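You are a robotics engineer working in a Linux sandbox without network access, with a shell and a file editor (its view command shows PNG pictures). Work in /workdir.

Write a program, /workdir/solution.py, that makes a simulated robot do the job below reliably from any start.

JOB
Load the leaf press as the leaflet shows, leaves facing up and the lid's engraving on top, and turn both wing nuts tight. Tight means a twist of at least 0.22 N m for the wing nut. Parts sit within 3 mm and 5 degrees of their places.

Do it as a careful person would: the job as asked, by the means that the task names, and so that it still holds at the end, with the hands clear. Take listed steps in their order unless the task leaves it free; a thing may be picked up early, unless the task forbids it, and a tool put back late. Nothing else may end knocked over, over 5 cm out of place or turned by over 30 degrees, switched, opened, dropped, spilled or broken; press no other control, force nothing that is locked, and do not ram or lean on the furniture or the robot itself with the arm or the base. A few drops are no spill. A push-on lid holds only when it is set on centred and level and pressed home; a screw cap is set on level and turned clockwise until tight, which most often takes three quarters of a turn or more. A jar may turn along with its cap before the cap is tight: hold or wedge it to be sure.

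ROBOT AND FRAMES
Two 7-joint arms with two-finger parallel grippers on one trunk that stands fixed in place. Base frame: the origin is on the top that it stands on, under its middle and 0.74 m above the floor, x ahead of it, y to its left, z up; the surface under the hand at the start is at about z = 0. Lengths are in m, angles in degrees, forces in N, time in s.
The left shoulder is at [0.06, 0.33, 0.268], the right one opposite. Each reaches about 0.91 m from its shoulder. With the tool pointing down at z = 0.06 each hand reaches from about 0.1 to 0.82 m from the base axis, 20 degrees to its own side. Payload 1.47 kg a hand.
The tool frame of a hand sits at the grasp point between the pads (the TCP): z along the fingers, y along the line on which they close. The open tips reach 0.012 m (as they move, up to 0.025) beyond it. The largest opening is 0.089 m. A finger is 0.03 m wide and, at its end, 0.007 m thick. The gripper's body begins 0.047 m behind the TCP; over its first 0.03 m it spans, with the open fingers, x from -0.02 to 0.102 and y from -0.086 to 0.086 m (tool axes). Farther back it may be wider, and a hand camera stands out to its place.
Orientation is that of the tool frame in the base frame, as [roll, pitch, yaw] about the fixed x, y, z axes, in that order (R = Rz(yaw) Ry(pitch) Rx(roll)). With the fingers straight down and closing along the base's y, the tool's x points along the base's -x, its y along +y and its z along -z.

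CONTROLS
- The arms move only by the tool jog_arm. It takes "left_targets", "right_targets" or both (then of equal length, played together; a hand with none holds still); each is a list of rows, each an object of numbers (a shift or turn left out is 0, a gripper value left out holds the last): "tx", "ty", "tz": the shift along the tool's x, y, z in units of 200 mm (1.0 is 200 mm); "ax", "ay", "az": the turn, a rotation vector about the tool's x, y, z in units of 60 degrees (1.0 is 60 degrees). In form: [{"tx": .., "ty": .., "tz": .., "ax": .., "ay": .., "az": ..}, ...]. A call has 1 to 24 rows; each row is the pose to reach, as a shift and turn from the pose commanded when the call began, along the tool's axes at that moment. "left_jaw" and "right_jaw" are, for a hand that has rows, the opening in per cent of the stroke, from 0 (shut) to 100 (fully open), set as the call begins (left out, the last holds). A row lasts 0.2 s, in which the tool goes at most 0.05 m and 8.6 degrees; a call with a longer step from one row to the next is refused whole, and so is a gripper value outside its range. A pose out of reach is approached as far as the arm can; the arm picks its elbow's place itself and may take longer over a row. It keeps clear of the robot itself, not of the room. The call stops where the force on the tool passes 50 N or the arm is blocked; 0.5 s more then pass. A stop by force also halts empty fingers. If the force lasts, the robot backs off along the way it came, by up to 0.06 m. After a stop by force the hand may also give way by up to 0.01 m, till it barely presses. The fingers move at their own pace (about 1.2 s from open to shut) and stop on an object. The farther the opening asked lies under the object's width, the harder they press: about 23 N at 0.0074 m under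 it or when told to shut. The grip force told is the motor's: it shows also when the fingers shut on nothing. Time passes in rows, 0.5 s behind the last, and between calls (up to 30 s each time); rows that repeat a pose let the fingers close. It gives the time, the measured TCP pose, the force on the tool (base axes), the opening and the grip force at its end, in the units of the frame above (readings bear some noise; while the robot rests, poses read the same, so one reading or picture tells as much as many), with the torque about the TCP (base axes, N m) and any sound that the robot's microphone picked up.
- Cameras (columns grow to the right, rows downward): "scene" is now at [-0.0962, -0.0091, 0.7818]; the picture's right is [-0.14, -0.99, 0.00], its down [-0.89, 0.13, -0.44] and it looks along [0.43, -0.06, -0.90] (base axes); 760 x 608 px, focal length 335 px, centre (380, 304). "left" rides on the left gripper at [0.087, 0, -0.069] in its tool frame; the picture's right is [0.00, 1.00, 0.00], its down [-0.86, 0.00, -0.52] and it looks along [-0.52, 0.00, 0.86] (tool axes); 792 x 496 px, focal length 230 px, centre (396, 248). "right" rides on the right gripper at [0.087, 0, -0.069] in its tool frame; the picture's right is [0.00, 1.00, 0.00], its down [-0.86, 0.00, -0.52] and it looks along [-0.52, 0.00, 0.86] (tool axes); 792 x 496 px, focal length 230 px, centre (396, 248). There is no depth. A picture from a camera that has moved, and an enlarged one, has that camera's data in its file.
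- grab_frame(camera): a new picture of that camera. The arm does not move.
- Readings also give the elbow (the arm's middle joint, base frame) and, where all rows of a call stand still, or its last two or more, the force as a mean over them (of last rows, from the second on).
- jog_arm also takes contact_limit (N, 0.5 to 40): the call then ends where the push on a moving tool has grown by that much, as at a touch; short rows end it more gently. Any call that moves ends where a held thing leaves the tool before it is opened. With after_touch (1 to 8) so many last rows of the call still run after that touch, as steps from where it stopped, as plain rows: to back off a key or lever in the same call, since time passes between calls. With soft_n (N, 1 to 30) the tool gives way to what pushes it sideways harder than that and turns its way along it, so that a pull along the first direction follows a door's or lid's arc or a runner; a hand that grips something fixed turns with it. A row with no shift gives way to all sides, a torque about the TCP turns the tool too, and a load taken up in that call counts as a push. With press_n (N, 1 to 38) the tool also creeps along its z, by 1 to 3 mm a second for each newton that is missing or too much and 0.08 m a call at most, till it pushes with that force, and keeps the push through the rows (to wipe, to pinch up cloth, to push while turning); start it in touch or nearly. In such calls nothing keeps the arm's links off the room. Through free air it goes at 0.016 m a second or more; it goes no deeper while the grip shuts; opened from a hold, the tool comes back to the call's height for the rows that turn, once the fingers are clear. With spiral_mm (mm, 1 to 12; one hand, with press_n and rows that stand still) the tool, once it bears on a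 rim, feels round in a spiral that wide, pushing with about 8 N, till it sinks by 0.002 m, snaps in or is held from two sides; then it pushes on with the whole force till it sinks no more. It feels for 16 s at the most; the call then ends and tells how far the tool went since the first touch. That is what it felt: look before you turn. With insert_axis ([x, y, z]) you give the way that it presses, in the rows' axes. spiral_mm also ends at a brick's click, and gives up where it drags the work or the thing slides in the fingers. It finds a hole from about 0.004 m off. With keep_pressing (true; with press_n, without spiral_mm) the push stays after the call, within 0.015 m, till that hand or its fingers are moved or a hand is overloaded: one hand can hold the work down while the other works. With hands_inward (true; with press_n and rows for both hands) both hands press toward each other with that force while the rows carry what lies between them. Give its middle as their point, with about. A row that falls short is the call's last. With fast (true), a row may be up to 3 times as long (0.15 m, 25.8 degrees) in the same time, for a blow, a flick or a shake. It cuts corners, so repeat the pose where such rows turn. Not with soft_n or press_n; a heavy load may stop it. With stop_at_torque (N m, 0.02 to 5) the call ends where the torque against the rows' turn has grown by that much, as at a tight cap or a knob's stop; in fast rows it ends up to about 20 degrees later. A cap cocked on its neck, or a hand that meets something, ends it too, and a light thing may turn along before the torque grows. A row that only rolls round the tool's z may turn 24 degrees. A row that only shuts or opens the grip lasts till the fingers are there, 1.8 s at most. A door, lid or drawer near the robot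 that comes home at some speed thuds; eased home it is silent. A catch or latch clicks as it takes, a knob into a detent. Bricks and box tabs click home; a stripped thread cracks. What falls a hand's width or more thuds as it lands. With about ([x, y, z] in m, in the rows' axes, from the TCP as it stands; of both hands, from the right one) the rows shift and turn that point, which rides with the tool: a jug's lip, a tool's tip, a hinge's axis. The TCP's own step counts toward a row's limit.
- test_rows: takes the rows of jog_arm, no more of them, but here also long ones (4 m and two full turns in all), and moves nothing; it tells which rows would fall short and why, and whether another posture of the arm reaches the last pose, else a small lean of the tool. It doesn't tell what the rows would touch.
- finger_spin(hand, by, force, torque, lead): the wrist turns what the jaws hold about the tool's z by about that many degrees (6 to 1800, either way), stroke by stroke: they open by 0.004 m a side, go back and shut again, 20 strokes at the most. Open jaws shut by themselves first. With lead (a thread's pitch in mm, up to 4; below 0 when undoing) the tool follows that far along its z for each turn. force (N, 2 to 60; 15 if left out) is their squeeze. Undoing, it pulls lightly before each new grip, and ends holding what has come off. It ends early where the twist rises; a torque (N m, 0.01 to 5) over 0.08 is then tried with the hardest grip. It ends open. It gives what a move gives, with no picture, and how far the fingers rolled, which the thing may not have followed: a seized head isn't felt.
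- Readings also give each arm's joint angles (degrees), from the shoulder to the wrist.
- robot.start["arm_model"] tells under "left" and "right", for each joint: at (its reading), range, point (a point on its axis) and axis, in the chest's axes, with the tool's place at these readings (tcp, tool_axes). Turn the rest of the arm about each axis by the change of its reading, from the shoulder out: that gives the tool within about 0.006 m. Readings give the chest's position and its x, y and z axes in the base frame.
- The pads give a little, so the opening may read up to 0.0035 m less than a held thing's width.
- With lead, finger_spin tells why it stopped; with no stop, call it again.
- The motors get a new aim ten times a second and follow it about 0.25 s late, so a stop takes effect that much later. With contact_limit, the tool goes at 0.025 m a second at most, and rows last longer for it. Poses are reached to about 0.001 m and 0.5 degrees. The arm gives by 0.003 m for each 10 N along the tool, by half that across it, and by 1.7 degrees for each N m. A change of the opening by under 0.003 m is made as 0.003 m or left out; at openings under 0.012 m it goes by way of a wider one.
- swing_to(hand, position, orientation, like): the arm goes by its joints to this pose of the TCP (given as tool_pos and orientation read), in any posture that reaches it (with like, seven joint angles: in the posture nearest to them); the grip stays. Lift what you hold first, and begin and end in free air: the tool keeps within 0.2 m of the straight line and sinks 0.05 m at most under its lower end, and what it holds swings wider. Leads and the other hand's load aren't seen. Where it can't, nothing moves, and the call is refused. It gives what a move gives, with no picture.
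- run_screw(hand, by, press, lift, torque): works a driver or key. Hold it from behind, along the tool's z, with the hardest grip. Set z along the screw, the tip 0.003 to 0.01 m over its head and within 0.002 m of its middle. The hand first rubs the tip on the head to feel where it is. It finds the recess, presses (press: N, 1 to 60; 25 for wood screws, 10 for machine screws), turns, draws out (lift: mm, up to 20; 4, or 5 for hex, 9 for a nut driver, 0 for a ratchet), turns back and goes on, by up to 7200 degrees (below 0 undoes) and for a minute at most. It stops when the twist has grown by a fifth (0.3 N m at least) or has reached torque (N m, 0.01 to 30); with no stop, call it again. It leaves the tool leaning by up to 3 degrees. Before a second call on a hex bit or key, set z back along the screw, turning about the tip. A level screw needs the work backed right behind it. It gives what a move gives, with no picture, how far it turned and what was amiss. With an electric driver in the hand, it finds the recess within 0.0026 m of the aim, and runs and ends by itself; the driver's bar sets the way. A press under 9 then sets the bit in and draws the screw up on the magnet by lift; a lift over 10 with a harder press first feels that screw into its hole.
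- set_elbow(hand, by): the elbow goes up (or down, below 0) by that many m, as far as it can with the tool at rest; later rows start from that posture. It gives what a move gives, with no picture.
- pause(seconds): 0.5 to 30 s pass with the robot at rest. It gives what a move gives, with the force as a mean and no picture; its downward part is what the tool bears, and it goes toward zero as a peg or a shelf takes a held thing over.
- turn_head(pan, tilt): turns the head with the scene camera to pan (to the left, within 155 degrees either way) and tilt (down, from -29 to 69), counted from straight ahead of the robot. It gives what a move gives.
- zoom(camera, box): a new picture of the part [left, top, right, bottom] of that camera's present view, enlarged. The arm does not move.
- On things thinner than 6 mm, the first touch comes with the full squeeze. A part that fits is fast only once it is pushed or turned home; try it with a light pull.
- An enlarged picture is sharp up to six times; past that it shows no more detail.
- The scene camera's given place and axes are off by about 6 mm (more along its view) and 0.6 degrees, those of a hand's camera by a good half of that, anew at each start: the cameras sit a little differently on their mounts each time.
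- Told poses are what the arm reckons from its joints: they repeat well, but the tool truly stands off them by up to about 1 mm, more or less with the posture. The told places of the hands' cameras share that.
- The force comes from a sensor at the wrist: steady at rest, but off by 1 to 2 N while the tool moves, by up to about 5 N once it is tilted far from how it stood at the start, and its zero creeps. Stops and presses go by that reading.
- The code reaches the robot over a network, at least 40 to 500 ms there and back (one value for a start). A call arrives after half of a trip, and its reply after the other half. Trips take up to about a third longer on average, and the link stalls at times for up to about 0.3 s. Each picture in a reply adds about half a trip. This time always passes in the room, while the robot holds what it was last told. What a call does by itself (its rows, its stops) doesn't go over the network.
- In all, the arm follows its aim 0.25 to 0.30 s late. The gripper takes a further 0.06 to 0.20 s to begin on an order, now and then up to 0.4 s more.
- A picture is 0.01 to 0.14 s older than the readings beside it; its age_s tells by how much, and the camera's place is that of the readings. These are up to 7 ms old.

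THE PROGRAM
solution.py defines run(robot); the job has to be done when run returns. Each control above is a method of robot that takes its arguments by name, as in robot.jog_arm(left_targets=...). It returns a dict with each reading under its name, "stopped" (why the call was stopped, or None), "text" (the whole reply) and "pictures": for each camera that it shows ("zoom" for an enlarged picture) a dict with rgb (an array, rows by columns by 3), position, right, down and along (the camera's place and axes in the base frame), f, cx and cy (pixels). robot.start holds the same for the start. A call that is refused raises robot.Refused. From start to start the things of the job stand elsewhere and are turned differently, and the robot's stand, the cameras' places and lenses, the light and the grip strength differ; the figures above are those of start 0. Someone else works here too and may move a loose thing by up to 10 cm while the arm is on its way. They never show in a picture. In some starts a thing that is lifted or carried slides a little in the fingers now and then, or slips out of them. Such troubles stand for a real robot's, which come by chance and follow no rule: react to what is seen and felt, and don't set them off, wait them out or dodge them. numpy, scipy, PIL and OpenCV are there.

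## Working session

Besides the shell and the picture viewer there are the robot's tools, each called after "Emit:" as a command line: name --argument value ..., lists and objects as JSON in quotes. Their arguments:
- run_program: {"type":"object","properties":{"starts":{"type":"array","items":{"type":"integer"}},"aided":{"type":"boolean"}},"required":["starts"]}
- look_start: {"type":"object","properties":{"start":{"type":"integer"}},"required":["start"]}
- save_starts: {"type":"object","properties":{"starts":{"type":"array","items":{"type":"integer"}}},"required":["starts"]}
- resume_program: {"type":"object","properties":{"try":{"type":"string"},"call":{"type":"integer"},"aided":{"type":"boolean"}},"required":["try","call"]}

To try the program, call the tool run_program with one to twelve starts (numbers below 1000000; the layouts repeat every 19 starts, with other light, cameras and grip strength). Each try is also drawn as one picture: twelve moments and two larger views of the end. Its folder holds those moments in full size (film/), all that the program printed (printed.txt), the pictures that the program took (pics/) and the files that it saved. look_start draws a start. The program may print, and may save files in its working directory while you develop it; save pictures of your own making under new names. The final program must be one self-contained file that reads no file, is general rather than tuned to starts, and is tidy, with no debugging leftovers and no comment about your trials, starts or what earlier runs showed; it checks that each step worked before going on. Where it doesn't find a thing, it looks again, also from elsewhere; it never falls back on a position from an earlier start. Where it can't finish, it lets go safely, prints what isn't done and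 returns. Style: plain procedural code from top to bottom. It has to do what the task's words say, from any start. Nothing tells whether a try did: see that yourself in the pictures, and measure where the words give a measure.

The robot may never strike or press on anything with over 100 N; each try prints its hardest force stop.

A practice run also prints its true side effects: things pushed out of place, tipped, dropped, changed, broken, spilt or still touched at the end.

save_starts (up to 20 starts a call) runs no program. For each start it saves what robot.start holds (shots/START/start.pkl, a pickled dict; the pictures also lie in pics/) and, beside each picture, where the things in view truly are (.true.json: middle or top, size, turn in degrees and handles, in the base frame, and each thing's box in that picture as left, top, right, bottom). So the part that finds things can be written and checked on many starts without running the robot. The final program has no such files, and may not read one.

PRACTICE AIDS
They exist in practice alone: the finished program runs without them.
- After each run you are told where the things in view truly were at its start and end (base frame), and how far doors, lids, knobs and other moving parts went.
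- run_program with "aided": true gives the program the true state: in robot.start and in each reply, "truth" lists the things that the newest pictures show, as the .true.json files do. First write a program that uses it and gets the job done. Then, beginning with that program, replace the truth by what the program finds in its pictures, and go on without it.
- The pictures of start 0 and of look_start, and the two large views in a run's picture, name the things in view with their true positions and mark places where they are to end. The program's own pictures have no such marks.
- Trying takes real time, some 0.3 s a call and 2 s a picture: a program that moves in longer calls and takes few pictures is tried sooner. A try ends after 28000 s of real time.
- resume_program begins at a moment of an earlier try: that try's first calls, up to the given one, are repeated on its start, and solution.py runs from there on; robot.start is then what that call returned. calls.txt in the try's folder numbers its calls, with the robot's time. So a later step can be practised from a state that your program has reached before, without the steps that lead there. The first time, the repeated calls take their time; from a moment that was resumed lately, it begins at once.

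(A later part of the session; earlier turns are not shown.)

```bash
cd /workdir/my; cat parts/i_handle.py
```

```text
# ---------------------------------------------------------------- picking up and setting down

def first_in_reach(hand, options, tries=30):
    """The cheapest option whose poses, one after the other, the arm can reach from where it is. After mishaps chance has a say."""
    def cost(option):
        return option.get("cost", 0) + crowding(option["poses"][-1]) + state["random"].uniform(0, state["mishaps"])

    options = [option for option in options if crowding(option["poses"][-1]) < 2]
    if options:
        use(hand)
    for option in sorted(options, key=cost)[:tries]:
        goals = []
        for pose in option["poses"]:
            goals += route(hand, pose, start=goals[-1] if goals else None)
        if reachable(hand, goals):
            return option
    return None


def descend(hand, pose):
    """Comes down to just short of a pose, watching for a touch, and lines up there."""
    if jog(hand, path(hand, [backed_off(pose, 0.03), backed_off(pose, 0.006)]), contact_limit=6):
        raise Trouble(f"the {hand} hand met something on its way down")
    align(hand, backed_off(pose, 0.006), 0.001)


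def hover_over(pose):
    above = backed_off(pose, 0.03)
    return offset(above, UP * max(CARRY_HEIGHT - above["at"][2], 0))


def pick(hand, thing, grip):
    """Takes a thing. A grip tells the pose, the opening before, the width expected, the squeeze and whether the floor is close."""
    pose, way = grip["poses"][0], grip["poses"][0]["axes"][:, 2]
    travel(hand, hover_over(pose), grip["opening"])
    top = stack_top() if thing["kind"] == "base" else thing
    if grip.get("fair") and not in_place(photo(hand), top, pose["at"], pose["axes"][:, 0]):
        raise Trouble(f"the {thing['kind']} has moved")
    descend(hand, pose)
    growth = fingertip(max(grip["squeeze"], 0.02)) - fingertip(grip["opening"])
    depth = (pose["at"] - tool(hand)["at"]) @ way
    touched = feel(hand, way * (depth + (growth + 0.002 if grip["on_floor"] else 0)), 3)
    if (pose["at"] - tool(hand)["at"]) @ way > (0.002 if touched else 0.003):
        raise Trouble(f"the fingers don't get down round the {thing['kind']}")
    if touched:
        jog(hand, [backed_off(tool(hand), growth + 0.0008)] * 4)
    state["held"] = {"hand": hand, "thing": thing, "back": tool(hand), "opening": grip["opening"]}
    set_jaws(hand, grip["squeeze"])
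    control("pause", seconds=0.6)
    if not (still_held() and grip["least"] < state[hand + "_opening"] < grip["width"] + 0.003):
        set_jaws(hand, grip["opening"])
        state["held"] = None
        raise Trouble(f"the fingers missed the {thing['kind']}")
    pose = tool(hand)
    state["held"].update(at=to_local(pose, thing["at"]) * [1, 0, 1], axes=pose["axes"].T @ thing["axes"])


def still_held():
    hand = state["held"]["hand"]
    if state[hand + "_gripper_force"] < 1.5:
        control("pause", seconds=0.6)  # soft felt may throw the fingers back for a moment
    return state[hand + "_gripper_force"] > 1 and state[hand + "_opening"] > 0.0015


def held_thing():
    """The held thing as it stands now."""
    held, pose = state["held"], tool(state["held"]["hand"])
    return dict(held["thing"], at=from_local(pose, held["at"]), axes=pose["axes"] @ held["axes"])


def tool_for(place):
    """The tool's pose that brings the held thing to a place."""
    axes = place["axes"] @ state["held"]["axes"].T
    return {"at": place["at"] - axes @ state["held"]["at"], "axes": axes}


def carry(hand, pose, height=CARRY_HEIGHT):
    travel(hand, pose, height=height)
    if not still_held():
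        raise Trouble(f"the {state['held']['thing']['kind']} slipped out")


def release(hand):
    held = state["held"]
    held["thing"].update(held_thing())
    set_jaws(hand, held["opening"])
    state["held"] = None
    move(hand, [backed_off(tool(hand), 0.03) if lean_of(tool(hand)) > 135 else offset(tool(hand), 0.05 * UP)])


def set_down(hand, pose, height=CARRY_HEIGHT):
    """Carries the held thing over a place, lowers it till it touches and lets go."""
    above = offset(pose, UP * max(height - pose["at"][2], 0.008))
    carry(hand, above, above["at"][2])
    if not (jog(hand, path(hand, [offset(pose, 0.008 * UP)]), contact_limit=6) or feel(hand, -0.014 * UP, 3)):
        feel(hand, -0.06 * UP, 3)
    jog(hand, [offset(tool(hand), 0.0005 * UP)] * 2)
    release(hand)


def low_carry(hand, pose):
    """The least height at which the hand and what it holds pass over everything on the way to a pose."""
    start, thing = tool(hand), held_thing()
    load = to_local(start, top_points(thing))
    bottom = thing["at"][2] - (THICK["base"] if thing["kind"] == "base" else NUT_SPAN / 2)
    points = np.r_[obstacles(start["at"], state["held"]["thing"]), obstacles(pose["at"], state["held"]["thing"])]
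    points = points[(points[:, 2] < 0.1) & (to_local(state["leaflet"], points)[:, 0] < 0)]
    height = max(start["at"][2], pose["at"][2]) + 0.008
    for step in path(hand, route(hand, pose, height), 0.01, 5):
        local = to_local(step, points)[:, :2]
        under = np.all((local > load[:, :2].min(0) - 0.008) & (local < load[:, :2].max(0) + 0.008), 1)
        height = max(height, start["at"][2] + np.max(points[under, 2], initial=0) - bottom + 0.008,
                     step["at"][2] - room(step, points, state["held"]["opening"], margin=0.008) + 0.005)
    return height


def recover():
    """Puts back what is still in the fingers after a mishap, and takes both hands aside."""
    held = state["held"]
    if held:
        try:
            if still_held():
                set_down(held["hand"], held["back"])
        except Trouble:
            if still_held():
                raise
    if state["held"]:
        forget(held["thing"])
        state["held"] = None
    for hand in SIDE:
        if tool(hand)["at"][2] < CARRY_HEIGHT - 0.005:
            set_jaws(hand, max(state[hand + "_opening"], 0.03))
            with suppress(Trouble):
                lift(hand, hover_over(tool(hand)))
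    for hand in SIDE:
        try:
            park(hand)
        except Trouble as trouble:
            print(f"The {hand} hand stays where it is: {trouble}.")


def plate_grips(hand, plate, points):
    """Grips across a plate's width that leave room for the gripper. A fair one is near the middle and has the near end in view."""
    kind = plate["kind"]
    depth = THICK[kind] + {"base": -0.003, "felt": 0.0}.get(kind, 0.002)
    for (along, tilt), flip, way, opening in product([*product((0, 0.02, 0.04, 0.06), (0, 12, 24, 34)), (0.072, 0), (0.082, 0)],
                                                     (0, 180), (1, -1), (0.068, 0.061)):
        tips = from_local(plate, [way * along, 0, 0.008 * np.sin(np.radians(tilt)) - depth])
        pose = backed_off({"at": tips, "axes": plate["axes"] @ turn("z", flip) @ turn("y", 180 + tilt)}, fingertip(WIDTH))
        spare = room(pose, points, opening, WIDTH) - 0.0008
        pose = backed_off(pose, max(-spare, 0))
        end = max(to_local(pose, from_local(plate, [(-0.1, 0, -0.012), (0.1, 0, -0.012)])) - state["camera"][hand], key=lambda end: end[0])
        if depth + spare > 0.0035 and (along or way > 0):
            yield {"poses": [pose], "opening": opening, "width": WIDTH, "least": 0.044, "squeeze": 0.049 if kind == "felt" else 0.051,
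                   "on_floor": spare < 0.001, "fair": along < 0.05 and (kind == "base" or end[0] < 0.17 * end[2]),
                   "cost": along / 0.02 + tilt / 10 + abs(wrist_angle(hand, pose)) / 150 - min(spare, 0) / 0.002 + 4 * (opening < 0.065)}


def choose_grip(plate, kinds):
    """A hand and a grip in its reach, of the first of these kinds (fair or not) that there is; or None."""
    points = obstacles(plate["at"], plate)
    for fair, hand in product(kinds, hands_for(plate["at"])):
        grip = first_in_reach(hand, [grip for grip in plate_grips(hand, plate, points) if grip["fair"] == fair], 40)
        if grip:
            return hand, grip
    return None


def slide_press(press, plate):
    """Takes the press where it is free and slides it away from a plate that lies against its side. False if there is no such grip."""
    side = to_local(press, plate["at"])[1]
    found = abs(side) > 0.03 and choose_grip(press, (True, False))
    if found:
        pick(found[0], press, found[1])
        feel(found[0], -0.04 * np.sign(side) * press["axes"][:, 1], 12, 0.003)
        release(found[0])
    return bool(found)


def comes_free(hand, plate, points):
    """Whether a plate, let down level at its place, would lie evenly and with room for a fair grip."""
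    flat = level(plate["at"], plate["axes"])
    x, y, _ = to_local(flat, points).T
    under = (np.abs(x) < LENGTH / 2) & (np.abs(y) < WIDTH / 2 - 0.005)
    flat["at"][2] = points[under, 2].max() + THICK[plate["kind"]]
    bearing = y[under & (points[:, 2] > points[under, 2].max() - 0.002)]
    return bearing.min() < -0.008 and bearing.max() > 0.008 and any(grip["fair"] for grip in plate_grips(hand, dict(plate, **flat), points))


def pushes(hand, plate):
    """Ways to push a plate with the shut fingers till it comes free. Failing that, a push along its length makes an end stick out."""
    points, half, thick = obstacles(plate["at"], plate), np.array([LENGTH, WIDTH, 0]) / 2, THICK[plate["kind"]]
    raised = to_local(plate, points[points[:, 2] > floor_height(points) + 0.002])
    for (way, side), sign in product((np.eye(3)[:2], np.eye(3)[1::-1]), (1, -1)):
        direction, ahead = sign * level(plate["at"], plate["axes"])["axes"] @ way, sign * raised @ way - half @ way
        blocking = (ahead > 0) & (np.abs(raised @ side) < half @ side - 0.007) & (raised[:, 2] > 0.002 - thick)
        lengths = np.arange(0.012, np.min(ahead[blocking], initial=0.1), 0.006)
        good = next((length for length in lengths if comes_free(hand, offset(plate, length * direction), points)), None)
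        if not (good or way[0] and len(lengths)):
            continue
        length, inward = good or lengths[:5][-1], direction @ (state["board"]["at"] - plate["at"]) > 0
        for aside, flip in product((0, -0.01, 0.01, -0.02, 0.02), (90, -90)):
            top, bottom = from_local(plate, [aside * side - sign * half * way - depth * UP for depth in (0, thick)])
            tips = min(top, bottom, key=lambda corner: corner @ direction) - 0.0105 * direction
            start = pointing_down(np.r_[tips[:2], fingertip(0)], heading(direction) + flip)
            stroke = direction * (length + 0.005)
            rise = 0.001 - min(room(offset(start, part * stroke), points, 0.0) for part in np.linspace(0, 1, 7))
            if rise < top[2] - 0.0025:
                yield {"poses": [offset(start, rise * UP), offset(start, rise * UP + stroke)], "shift": length * direction,
                       "cost": (abs(aside) + rise) / 0.01 + (length / 0.02 if good else 12 + 3 * inward - length / 0.01)
                       + abs(wrist_angle(hand, start)) / 150}


def push_plate(plate):
    """Pushes a plate that can't be gripped to a better place."""
    for hand in hands_for(plate["at"]):
        option = first_in_reach(hand, list(pushes(hand, plate)))
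        if option:
            break
    else:
        raise Trouble(f"neither hand can get at the {plate['kind']}")
    start, end = option["poses"]
    travel(hand, hover_over(start), 0.0)
    descend(hand, start)
    feel(hand, start["at"] - tool(hand)["at"], 3)
    feel(hand, end["at"] - start["at"], 8, 0.003)
    plate["at"] = plate["at"] + option["shift"]
    move(hand, [offset(tool(hand), 0.003 * (UP - option["shift"] / np.linalg.norm(option["shift"])))])
    lift(hand, hover_over(tool(hand)))


def nut_grip(nut, points, yaw, tilt, roll, shift):
    """The deepest grip on a nut with the tool turned so, or None. In a grip that isn't sure the nut may turn or slide as the pads close."""
    pose = pointing_down(nut["at"], yaw, tilt, roll)
    x, y, z = to_local(pose, top_points(nut)).T
    width = np.ptp(y)
    opening = width + 0.011
    pose["at"] = from_local(pose, [shift, (y.max() + y.min()) / 2, z.max() + 0.001 - fingertip(width)])
    spare = room(pose, points, opening, width - 0.002, 0.0015) - 0.0004
    pose = backed_off(pose, max(-spare, 0))
    local = to_local(pose, top_points(nut))
    near = local[(np.abs(local[:, 0]) < 0.016) & (local[:, 2] < fingertip(width) + 0.002)]
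    local = local[(np.abs(local[:, 0]) < 0.0135) & (local[:, 2] < fingertip(width) - 0.0018)]
    if len(local) < 30:
        return None
    on_slope = np.ptp(local[:, 1]) < max(0.9 * width, np.ptp(near[:, 1]) - 0.0008)
    sides = local[local[:, 1] > local[:, 1].max() - 0.0007], local[local[:, 1] < local[:, 1].min() + 0.0007]
    bite = min(fingertip(width) - side[:, 2].min() for side in sides)
    shifts = cv2.convexHull(np.float32((sides[0][:, None] - sides[1])[..., ::2].reshape(-1, 2) / np.ptp(local[:, 1])))
    slant = np.degrees(np.arctan(max(-cv2.pointPolygonTest(shifts, (0, 0), True), 0)))  # of the line between the pads' touches
    askew = np.degrees(np.arccos(min(np.abs(pose["axes"][:, 1] @ nut["axes"]).max(), 1)))
    rolls = 1.5 * (lean_of(nut) < 105) * abs(pose["axes"][:, 1] @ nut["axes"][:, 0])
    return {"poses": [pose], "opening": opening, "width": width + 0.002, "least": 0.0025, "squeeze": 0.0, "on_floor": spare < 0.002,
            "sure": slant < 20 and not on_slope,
            "cost": slant / 5 + askew / 20 + rolls + 6 * (1 - len(local) / len(NUT)) * on_slope - min(bite, 0.005) / 0.0012 + (abs(tilt) + abs(roll)) / 25}


def pinches(nut, points):
    """Grips of the left hand on the wing tips of a nut that lies on them, with the camera on the wings' side."""
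    yaw = heading(nut["axes"][:, 0]) + 90
    yaw += 180 * (turn("z", yaw)[:, 0] @ nut["axes"][:, 2] > 0)
    grips = [nut_grip(nut, points, yaw, 0, roll, shift) for shift in (0.0095, 0.007) for roll in (0, -12, 12)]
    return [dict(grip, least=0.031) for grip in grips if grip and grip["sure"] and grip["width"] > 0.033]


def tip_over(hand, nut):
    """With the fingertips astride its hub, tips a nut that would roll onto its wings. False if there is no room for that."""
    yaw, floor = heading(nut["axes"][:, 2]), top_points(nut)[:, 2].min()
    outward, points = turn("z", yaw)[:, 0], obstacles(nut["at"], nut)
    start = np.r_[nut["at"][:2], floor + 0.012 + fingertip(0.02)] + 0.0165 * outward
    stroke = 0.009 * (0.9 * outward - UP)
    poses = [pointing_down(start, yaw + flip) for flip in (180, 0)]
    option = first_in_reach(hand, [{"poses": [pose]} for pose in poses
                                   if min(room(pose, points, 0.02, 0.02), room(offset(pose, stroke), points, 0.02, 0.02)) > 0])
    if option is None:
        return False
    travel(hand, hover_over(option["poses"][0]), 0.02)
    descend(hand, option["poses"][0])
    feel(hand, start - tool(hand)["at"], 3, 0.003)
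    feel(hand, stroke, 3)
    move(hand, [offset(tool(hand), 0.03 * UP)])
    lift(hand, hover_over(option["poses"][0]))
    return True


def move_nut(nut, keep_clear):
    """Lays a nut on a free spot of the board, turned so that it is easy to stand up from there."""
    points, span, grips = obstacles(nut["at"], nut), heading(nut["axes"][:, 0]), []
    for change, tilt, roll in product(range(0, 360, 15), (0, -12, 15, -24, 30, -34, 45), (0, -13, 13, -26, 26)):
        found = [nut_grip(nut, points, span + change, tilt, roll, shift) for shift in (0, -0.005, 0.005, -0.009, 0.009, 0.012 * np.sign(tilt))]
        grips += sorted(filter(None, found), key=lambda grip: (not grip["sure"], grip["cost"]))[:1]
    for sure, hand in product((True, False), hands_for(nut["at"])):
        grip = first_in_reach(hand, [dict(grip, cost=grip["cost"] + abs(wrist_angle(hand, grip["poses"][0])) / 300)
                                     for grip in grips if grip["sure"] == sure], 80)
        if grip:
            break
    else:
        raise Trouble("neither hand can get at a wing nut")
    pick(hand, nut, grip)
    points = np.r_[obstacles(state["board"]["at"], nut), keep_clear]
    spots = from_local(state["board"], grid(np.zeros(3), (0.12, 0.2), 0.01).reshape(-1, 3))
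    clear = KDTree(points[points[:, 2] > 0.012, :2]).query(spots[:, :2])[0]
    rise, options = nut["at"][2] - top_points(nut)[:, 2].min(), []
    too_far = np.maximum(np.hypot(*(spots[:, :2] - SHOULDER["left"]).T) - 0.62, 0)
    for spot in spots[np.argsort(0.05 * np.linalg.norm(spots - state["board"]["at"], axis=1) + too_far - np.minimum(clear, 0.06))[:60:4]]:
        points = np.r_[obstacles(spot, nut), keep_clear]
        for wings in range(0, 360, 30):
            place = dict(nut, at=spot + rise * UP, axes=turn("z", wings - heading(nut["axes"][:, 2])) @ nut["axes"])
            pose = tool_for(place)
            if room(offset(pose, 0.009 * UP), points, grip["opening"], margin=0.006) > 0:
                later = room(pointing_down(spot + 0.03 * UP, wings + 180), points, 0.046, margin=0.01) > 0
                options.append({"poses": [pose], "cost": len(options) / 60 + abs(wrap(wings + 60)) / 180 + 2 * (not later)})
    option = first_in_reach(hand, options)
    if option is None:
        raise Trouble("there is no room to lay a wing nut down")
    set_down(hand, option["poses"][0], low_carry(hand, option["poses"][0]))
```

```bash
cd /workdir/my; cat parts/j_job.py
```

```text
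# ---------------------------------------------------------------- the steps of the job

def in_the_way(press):
    """The nuts and plates that lie on or close beside the press at some place."""
    def on_risers(thing):
        return thing["kind"] != "nut" and np.hypot(*(riser_places() - thing["at"])[:, :2].T).min() < 0.02 and \
            abs(thing["axes"][:, 0] @ state["board"]["axes"][:, 0]) < 0.15

    return [thing for thing in state["things"] if thing["kind"] not in ("base", "washer") and not on_risers(thing)
            and min(gap_to(press, point) for point in top_points(thing)[::5]) < (0.022 if thing["kind"] == "nut" else 0.012)]


def place_press():
    """Sees to it that the press stands along the board's free middle, with nothing beside it."""
    for _ in range(6):
        take_stock(state["needed"])
        press, board = find("base")[0], state["board"]
        x, y, _ = to_local(board, press["at"])
        good = -0.03 < x < 0.07 and abs(y) < 0.02 and abs(press["axes"][:, 0] @ board["axes"][:, 0]) < 0.25 and lean_of(press) < 2
        places = [dict(press, cost=-1)] if good else []
        if not (good and state["stack"]):
            places += [dict(press, at=from_local(board, [x, 0, THICK["base"]]), axes=board["axes"] @ turn("z", 90), cost=abs(x - 0.02) * 10)
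                       for x in np.arange(-0.02, 0.061, 0.01)]
        place = min(places, key=lambda place: place["cost"] + 2 * len(in_the_way(place)))
        plates = [thing for thing in in_the_way(press) + in_the_way(place) if thing["kind"] != "nut"]
        if plates:
            move_plate(plates[0], free_risers(plates[0]), *plan_plate_pick(plates[0]))
        elif in_the_way(place):
            nut = max(in_the_way(place), key=lambda nut: gap_to(press, nut["at"]))
            examine(nut)
            move_nut(nut, top_points(place))
        elif place["cost"] >= 0:
            hand, grip = plan_plate_pick(press)
            move_plate(press, [place], hand, grip)
            examine(press, hand)
        else:
            return
    raise Trouble("the press doesn't stand clear")


def plan_plate_pick(plate):
    """Looks at a plate and returns a hand and a grip for it. Where there is no room for a grip, room is made."""
    for _ in range(4):
        examine(plate)
        found = choose_grip(plate, (True,) if plate["kind"] == "base" else (True, False))
        if found:
            return found
        beside = [press for press in loose("base") if any(thing is plate for thing in in_the_way(press))]
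        if not (beside and slide_press(beside[0], plate)):
            push_plate(plate)
        for press in loose("base"):
            press["seen_by"] = None
    raise Trouble(f"the {plate['kind']} doesn't come free")


def free_risers(plate):
    """The places on the risers at which no other plate lies."""
    others = [other for other in state["things"] if other["kind"] in THICK and other is not plate]
    return [dict(plate, at=at + UP * THICK[plate["kind"]], axes=state["board"]["axes"] @ turn("z", 90))
            for at in riser_places() if all(gap_to(other, at) > 0.03 for other in others)]


def move_plate(plate, places, hand, grip):
    """Lays a plate, or the press, at the handiest of some places."""
    pick(hand, plate, grip)
    poses = [tool_for(dict(place, axes=place["axes"] @ turn("z", flip))) for place in places for flip in (0, 180)]
    option = first_in_reach(hand, [{"poses": [pose], "cost": 10 * np.linalg.norm(pose["at"] - plate["at"])
                                    + abs(wrist_angle(hand, pose) - state[hand + "_joint angles"][6]) / 180} for pose in poses])
    if option is None:
        raise Trouble(f"no place for the {plate['kind']} is in reach")
    pose = option["poses"][0]
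    set_down(hand, pose, low_carry(hand, pose) if plate["kind"] == "base" else CARRY_HEIGHT)


def measure_held_plate(hand, holes):
    """Finds how the plate sits in the fingers from its edges, and from its near hole while that is empty. Returns the picture."""
    width, height = 2 * state["lens"][hand][2]
    view = photo(hand, (0.21 * width, 0, 0.79 * width, 0.58 * height))
    shape, plate = outline(LENGTH, WIDTH, holes), held_thing()
    if plate["kind"] == "felt":
        shape[:, 1] *= (state[hand + "_opening"] + 0.0005) / WIDTH  # the squeeze narrows it all along
    shape = shape[to_local(tool(hand), from_local(plate, shape[:, :3]))[:, 0] > 0.025]
    starts = [(plate, (0.0016, 0.0008))] + [(offset(plate, tool(hand)["axes"] @ [x, 0, z]), (0.005, 0.003, 0.0015, 0.0008))
                                            for x in (0, -0.006, 0.006) for z in (0, 0.005)]
    fits = [fit_outline([view], start, shape, reaches, (0.006, 0.006, 0.002, 0.05, 0.05, 0.05)) for start, reaches in starts]
    plate = max(fits, key=lambda fit: 2 * fit["support"] + support(view, fit, shape, 0.0008) - 30 * np.linalg.norm(fit["at"] - plate["at"]))
    if support(view, plate, shape, 0.0008) < 0.35:
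        raise Trouble(f"the {plate['kind']} doesn't sit in the fingers as it should")
    state["held"].update(at=to_local(tool(hand), plate["at"]), axes=tool(hand)["axes"].T @ plate["axes"])
    return view


def search_pattern(pose):
    """The pose itself, then poses a little beside it."""
    shifts = sorted(((x, y) for x in range(-3, 4) for y in range(-1, 2)), key=lambda shift: np.hypot(shift[0], 1.2 * shift[1]))
    return [offset(pose, turn("z", yaw_of(pose)) @ [0.001 * x, 0.001 * y, 0]) for x, y in shifts[:17]]


def slip_over_bolts(hand, place):
    """From the place at which the held thing would rest on the bolts' tips, feels its way down past them."""
    for trial in search_pattern(place):
        start = offset(tool_for(trial), 0.003 * UP)
        carry(hand, start, start["at"][2])
        align(hand, start)
        feel(hand, -0.012 * UP, 3)
        if held_thing()["kind"] in THICK:
            measure_held_plate(hand, holes=False)
        thing = held_thing()
        if thing["at"][2] < place["at"][2] - 0.0045 and lean_of(thing) < 3.5:
            return
        move(hand, [offset(tool(hand), UP * (place["at"][2] + 0.004 + 0.0015 * lean_of(thing) - thing["at"][2]))])
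    raise Trouble(f"the {state['held']['thing']['kind']} doesn't go over the bolts")


def lower_to(hand, height):
    """Lowers the held thing along the bolts till it lies with its top at a height."""
    drop = held_thing()["at"][2] - height
    if drop > 0.008:
        feel(hand, UP * (0.005 - drop), 8, 0.003)
    feel(hand, UP * (height - 0.001 - held_thing()["at"][2]), 3)
    if held_thing()["at"][2] > height + 0.008:
        raise Trouble(f"the {state['held']['thing']['kind']} sticks on the bolts")
    release(hand)


def lay_plate(kind):
    """Puts a plate of this kind over the bolts, and returns it."""
    take_stock(state["needed"])
    press = find("base")[0]
    for plate in find(kind):
        if gap_to(press, plate["at"]) == 0:
            examine(plate)
            if np.linalg.norm(to_local(stack_top(), plate["at"]) - THICK[kind] * UP) < 0.003 and abs(plate["axes"][:, 0] @ press["axes"][:, 1]) < 0.03:
                return plate  # it has slipped from the fingers right into its place
    place_press()
    press, plate = find("base")[0], min(find(kind), key=lambda plate: plate["at"][1])
    hand, grip = plan_plate_pick(plate)
    if not grip["fair"]:
        move_plate(plate, free_risers(plate), hand, grip)
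        hand, grip = plan_plate_pick(plate)
    if not grip["fair"]:
        raise Trouble(f"the {kind} can't be taken by its middle")
    if press["seen_by"] != hand:
        examine(press, hand)
    use(hand)
    pick(hand, plate, grip)
    press["seen_by"] = None
    tips = bolt_tips(press)
    places = [{"at": tips.mean(0) + THICK[kind] * UP, "axes": press["axes"] @ turn("z", flip)} for flip in (0, 180)]
    place = min(places, key=lambda place: abs(wrap(yaw_of(tool_for(place)) - 90 * SIDE[hand])))
    ahead = -turn("z", yaw_of(tool_for(place)))[:, 0]
    near = max(tips, key=lambda tip: tip @ ahead)
    sight = near - from_local(tool_for(place), state["camera"][hand])
    hidden = (0.015 + THICK[kind]) * max(sight @ ahead / -sight[2] + 0.3, 0)
    carry(hand, offset(tool_for(place), 0.015 * UP - (0.028 + hidden) * ahead))
    seen = find_bolt(measure_held_plate(hand, holes=True), near, 0.003, 0.16)
    if seen is None:
        raise Trouble("the press isn't where it was")
    slip_over_bolts(hand, offset(place, seen - near))
    lower_to(hand, stack_top()["at"][2] + THICK[kind])
    return plate


def load_layer(number):
    """Lays a layer, unless that has been done, and sees that it lies flat on the others with both bolts through it."""
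    kind = LAYERS[number - 1]
    if state["stack"] < sum(THICK[layer] for layer in LAYERS[:number]) - 0.001:
        forget(lay_plate(kind))
        state["needed"].remove(kind)
        state.update(top=kind, stack=state["stack"] + THICK[kind])
    press = find("base")[0]
    examine(press, min(SIDE, key=lambda hand: tool(hand)["at"][2]))
    if lean_of(press) > 2:
        raise Trouble(f"the {kind} doesn't lie flat")


def hand_for_bolt(end):
    return "left" if from_shoulder("left", bolt_tips(find("base")[0])[end])[0] < 0.69 else "right"


def free_bolt(hand, end):
    """The tip of a bolt, seen from straight above."""
    press = loose("base")[0]
    for _ in range(2):
        seen = bolt_from_above(hand, bolt_tips(press)[end])
        if seen is not None:
            press["at"] = press["at"] + seen - bolt_tips(press)[end]
            return seen
        examine_press(hand, press)
    raise Trouble("can't make out the bolt")


def pick_washer(washer, hands):
    """Takes a washer by its rim with the first of the hands that can, and tells which that is."""
    for hand in hands:
        examine(washer, hand)
        points, grips = obstacles(washer["at"], washer), []
        for yaw in heading(stack_top()["axes"][:, 0]) + np.arange(0, 360, 15):
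            for shift in (0, -0.008, 0.008):
                pose = pointing_down(washer["at"] + UP * (fingertip(WASHER_SIZE) - WASHER_THICK - 0.001) + shift * turn("z", yaw)[:, 0], yaw)
                spare = room(pose, points, 0.034, WASHER_SIZE) - 0.0004
                if spare > -0.002:
                    grips.append({"poses": [backed_off(pose, max(-spare, 0))], "opening": 0.034, "width": WASHER_SIZE, "least": 0.019, "squeeze": 0.0,
                                  "on_floor": spare < 0.001, "cost": abs(wrap(yaw - yaw_of(tool(hand)))) / 100 + 2 * bool(shift)})
        grip = first_in_reach(hand, grips)
        if grip:
            pick(hand, washer, grip)
            state["held"]["back"] = tool_for({"at": stack_top()["at"] + WASHER_THICK * UP, "axes": held_thing()["axes"]})
            return hand
    raise Trouble("neither hand can get at a washer")


def lay_washer(hand, end):
    washer = max(find("washer"), key=lambda washer: (washer["at"][2] > 0.045, from_shoulder("right", washer["at"])[0]))
    first = pick_washer(washer, (hand, other_than(hand)))
    if first != hand:
        set_down(first, state["held"]["back"])
        pick_washer(washer, (hand,))
    place = {"at": free_bolt(hand, end) + WASHER_THICK * UP, "axes": held_thing()["axes"]}
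    carry(hand, offset(tool_for(place), 0.01 * UP))
    slip_over_bolts(hand, place)
    lower_to(hand, stack_top()["at"][2] + WASHER_THICK)
    forget(washer)


def washer_on_bolt(hand, end):
    """Looks whether a washer lies round a bolt. One that lies beside the bolt is noted."""
    seat = np.r_[bolt_tips(loose("base")[0])[end][:2], stack_top()["at"][2] + WASHER_THICK]
    seen = washer_in_view(hand, seat)
    if seen is not None and np.linalg.norm(seen["at"] - seat) > 0.004:
        state["things"].append(dict(seen, kind="washer"))
        return False
    return seen is not None


def load_washer(end):
    """Lays a washer on a bolt. One that has slipped from the fingers may be there already."""
    hand = hand_for_bolt(end)
    if not (missing("washer") and washer_on_bolt(hand, end)):
        lay_washer(hand, end)
        if not washer_on_bolt(hand, end):
            raise Trouble("the washer doesn't lie round its bolt")
    state["needed"].remove("washer")


def stand_up(nut):
    """Pinches a nut by its wing tips and, with the left hand tilted nearly level, stands it on the lid. False if it can't be pinched so."""
    grip = first_in_reach("left", pinches(nut, obstacles(nut["at"], nut)))
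    if grip is None:
        return False
    pick("left", nut, grip)
    spot, options = from_local(stack_top(), [-0.012, 0.005, 0]), []
    distance, bearing = from_shoulder("left", spot)
    before = np.r_[SHOULDER["left"], CARRY_HEIGHT] + min(distance, 0.62) * turn("z", bearing)[:, 0]
    for tilt in (86, 83, 80, 77):
        for yaw in (135, 128, 142, 121, 150):
            pose = pointing_down(spot, yaw, tilt)
            body = to_local(tool("left"), top_points(held_thing())) @ pose["axes"].T
            pose["at"] = spot - np.r_[body[:, :2].mean(0), body[:, 2].min()]
            options.append({"poses": [pointing_down(before, yaw), pose]})
    option = first_in_reach("left", options)
    if option is None:
        raise Trouble("the left hand can't be tilted over the lid")
    carry("left", option["poses"][0])
    set_down("left", option["poses"][1])
    move("left", option["poses"][:1])
    return True


def over_wings(hand, nut):
    """The pose in which the fingers close on the flats of an upright nut's wings, with room in the wrist to turn it clockwise."""
    poses = [pointing_down(nut["at"] + NUT_GRIP_HEIGHT * UP, heading(nut["axes"][:, 0]) + flip) for flip in (0, 180)]
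    return min(poses, key=lambda pose: abs(wrist_angle(hand, pose) - 70 * SIDE[hand]))


def come_round_nut(hand, pose):
    travel(hand, hover_over(pose), NUT_OPENING)
    descend(hand, pose)
    if feel(hand, UP * (pose["at"][2] - tool(hand)["at"][2]), 3):
        raise Trouble("a finger came down on the wing nut")


def close_on_wings(hand):
    if not 0.002 < set_jaws(hand, 0) < 0.005:
        set_jaws(hand, NUT_OPENING)
        raise Trouble("the fingers didn't close on the wings")


def pick_upright(hand, nut):
    """Centres an upright nut under the hand by a pinch on its tips, then takes it by the wings. False if there is no room for that."""
    flats, points = over_wings(hand, nut), obstacles(nut["at"], nut)
    turning = [dict(flats, axes=turn("z", angle) @ flats["axes"]) for angle in (-90, -60, -30, 0)]
    if min(room(pose, points, NUT_OPENING) for pose in turning) < 0.001 or not first_in_reach(hand, [{"poses": turning[::3]}]):
        return False
    come_round_nut(hand, turning[0])
    span = set_jaws(hand, NUT_SPAN - 0.004)
    gripped = state[hand + "_gripper_force"] > 2
    set_jaws(hand, NUT_OPENING)
    if not gripped or abs(span - NUT_SPAN) > 0.002:
        raise Trouble("the wing nut isn't between the fingers")
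    jog(hand, [dict(tool(hand), axes=tool(hand)["axes"] @ turn("z", -15 * min(row, 6))) for row in range(1, 9)])
    close_on_wings(hand)
    pose = tool(hand)
    state["held"] = {"hand": hand, "thing": nut, "back": pose, "opening": NUT_OPENING,
                     "at": np.array([0, 0, pose["at"][2] - nut["at"][2]]), "axes": pose["axes"].T @ level(nut["at"], pose["axes"])["axes"]}
    return True


def twist(hand, angle, count, sink=0.0, **options):
    """Turns the hand clockwise about its own axis, and lowers its aim, in so many rows. A loaded arm stretches, so the aim draws in a little."""
    start = tool(hand)
    way = -UP - 0.15 * turn("z", from_shoulder(hand, start["at"])[1])[:, 0]
    return jog(hand, [{"at": start["at"] + way * sink * part, "axes": start["axes"] @ turn("z", angle * part)}
                      for part in np.arange(1, count + 1) / count], **options)


def start_nut(hand, end):
    """Sets the held nut on a bolt and turns it a little under a light push, till a light pull shows that the thread holds it."""
    tip = free_bolt(hand, end)
    pose = pointing_down(tip + UP * (NUT_HEIGHT / 2 + state["held"]["at"][2]), from_shoulder(hand, tip)[1] + 270)
    carry(hand, offset(pose, 0.02 * UP))
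    for trial in search_pattern(pose):
        start = offset(trial, 0.012 * UP)
        carry(hand, start, 0)
        align(hand, start)
        unloaded = control("pause", seconds=0.6)[hand + "_ft_force"][2]
        if feel(hand, -0.016 * UP, 3):
            twist(hand, 0, 2, 0.002)
            twist(hand, 15, 2)
            twist(hand, 0, 3, -0.006)
            pull = unloaded - control("pause", seconds=0.6)[hand + "_ft_force"][2]
            if pull > 1:
                twist(hand, 0, 3, 0.0035)
                set_jaws(hand, NUT_OPENING)
                forget(state["held"]["thing"])
                state["held"] = None
                state["needed"].remove("nut")
                state["nuts_on"][end] = 15.0
                move(hand, [over_wings(hand, {"at": nut_middle(loose("base")[0], end), "axes": turn("z", yaw_of(tool(hand)))})])
                close_on_wings(hand)
                return
        move(hand, [offset(tool(hand), UP * (start["at"][2] - tool(hand)["at"][2]))])
    raise Trouble("the wing nut doesn't take the thread")


def tighten(hand, unloaded):
    """Presses on a seated nut, turns it on in small steps and tells whether the twist grew to that of a tight one."""
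    twist(hand, 0, 2, 2 * PRESS_DEPTH)
    for _ in range(15):
        twist(hand, 1.2, 2)
        tight = state[hand + "_wrist_torque"][2] - unloaded >= TIGHT
        if tight:
            break
    twist(hand, 0, 2, -2 * PRESS_DEPTH)
    return tight


def run_down(hand, end):
    """Turns the nut between the fingers clockwise, half a turn a grip, till it is tight. Pressing down keeps the press from turning along."""
    grip, unloaded = tool(hand), state[hand + "_wrist_torque"][2]
    while state["nuts_on"][end] < FREE_TURN + 3 * 360:
        parts = 1 if state["nuts_on"][end] < FREE_TURN - 300 else 2
        stroke = min(180, SIDE[hand] * state[hand + "_joint angles"][6] + 160)
        twist(hand, 0, 2, parts * PRESS_DEPTH)
        seated = any(twist(hand, stroke / parts, 11 * parts, stop_at_torque=SEATED) for _ in range(parts))
        if seated:
            tight = tighten(hand, unloaded)
        else:
            twist(hand, 0, 2, -parts * PRESS_DEPTH)
        turned = (yaw_of(grip) - yaw_of(tool(hand)) + 90) % 360 - 90
        state["nuts_on"][end] += turned
        set_jaws(hand, NUT_OPENING)
        unloaded = state[hand + "_wrist_torque"][2]
        if seated and tight:
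            move(hand, [hover_over(tool(hand))])
            if state["nuts_on"][end] < FREE_TURN - 360:
                raise Trouble("the wing nut jams before it is down")
            return
        grip = over_wings(hand, {"at": grip["at"] - UP * (NUT_GRIP_HEIGHT + PITCH * turned / 360), "axes": turn("z", yaw_of(tool(hand)))})
        move(hand, [grip])
        close_on_wings(hand)
    raise Trouble("the wing nut doesn't get tight")


def take_nut_on_bolt(hand, end):
    """Looks whether a nut is on a bolt, and if so closes the fingers on its wings."""
    middle = nut_middle(loose("base")[0], end)
    look_down_on(hand, middle, 0.15)
    wings = find_wings(close_up(hand, middle, 0.03), middle)
    if (wings is None) == (end in state["nuts_on"]):
        if wings is None:
            del state["nuts_on"][end]
            state["needed"].append("nut")
        else:
            state["nuts_on"][end] = 0.0
            state["needed"].remove("nut")
    if wings is not None:
        come_round_nut(hand, over_wings(hand, {"at": middle, "axes": turn("z", wings)}))
        close_on_wings(hand)
    return wings is not None


def fetch_nut(hand):
    """Gets a loose nut upright into a hand: by way of a free spot if need be, onto its wing tips, then onto its foot."""
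    tipped = None
    for _ in range(8):
        nut = min(find("nut"), key=lambda nut: (lean_of(nut) > 30, np.linalg.norm(nut["at"] - stack_top()["at"])))
        in_reach = from_shoulder("left", nut["at"])[0] < 0.69
        looking = hand if lean_of(nut) < 30 else "left" if in_reach else "right"
        examine(nut, looking)
        lean = lean_of(nut)
        if lean < 30 and looking != hand:
            continue
        if lean < 30 and pick_upright(hand, nut):
            return
        if 65 < lean < 105 and in_reach and tipped is not nut and tip_over("left", nut):
            tipped = nut
        elif not (105 <= lean < 122 and in_reach and stand_up(nut)):
            tipped = None
            move_nut(nut, np.zeros((0, 3)))
    raise Trouble("the wing nut doesn't stand up")


def load_nut(end):
    """Screws a nut onto a bolt. After a mishap it may be on the bolt already."""
    examine(find("base")[0], hand_for_bolt(end))
    hand = hand_for_bolt(end)
    if not ((end in state["nuts_on"] or missing("nut")) and take_nut_on_bolt(hand, end)):
        fetch_nut(hand)
        start_nut(hand, end)
    run_down(hand, end)


def persist(step, *arguments):
    """Does a step, and after a mishap does it again."""
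    state["mishaps"] = 0
    while True:
        try:
            return step(*arguments)
        except Trouble as trouble:
            state["mishaps"] += 1
            if state["mishaps"] > 7:
                raise
            print(f"Trying again: {trouble}.")
            recover()


def begin(robot):
    state.clear()
    state.update(robot.start, robot=robot, things=[], held=None, top="base", stack=0.0, nuts_on={}, searched=set(), turning_line=0.32,
                 needed=[*LAYERS, "washer", "washer", "base", "nut", "nut"], random=np.random.default_rng(0),
                 gain={}, mount={}, camera={}, lens={})
    for hand in SIDE:
        picture, pose = robot.start["pictures"][hand], tool(hand)
        state["gain"][hand], state["mount"][hand] = np.ones(3), np.zeros(6)
        state["camera"][hand] = to_local(pose, picture["position"])
        state["lens"][hand] = (pose["axes"].T @ np.column_stack([picture["right"], picture["down"], picture["along"]]),
                               picture["f"], np.array([picture["cx"], picture["cy"]]))


def run(robot):
    begin(robot)
    steps = [("set up the left camera", prepare, "left"), ("set up the right camera", prepare, "right")]
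    steps += [(f"lay layer {number} ({kind})", load_layer, number) for number, kind in enumerate(LAYERS, 1)]
    steps += [(f"lay the {side} washer", load_washer, end) for end, side in enumerate(("right", "left"))]
    steps += [(f"screw on the {side} wing nut", load_nut, end) for end, side in enumerate(("right", "left"))]
    for done, (_, step, argument) in enumerate(steps):
        try:
            persist(step, argument)
        except Trouble as trouble:
            print(f"Stopped: {trouble}. Not done: " + "; ".join(name for name, _, _ in steps[done:]) + ".")
            break
    else:
        print("The leaf press is loaded and both wing nuts are tight.")
    try:
        recover()
    except Trouble as trouble:
        print(f"Couldn't get a hand clear: {trouble}.")
```

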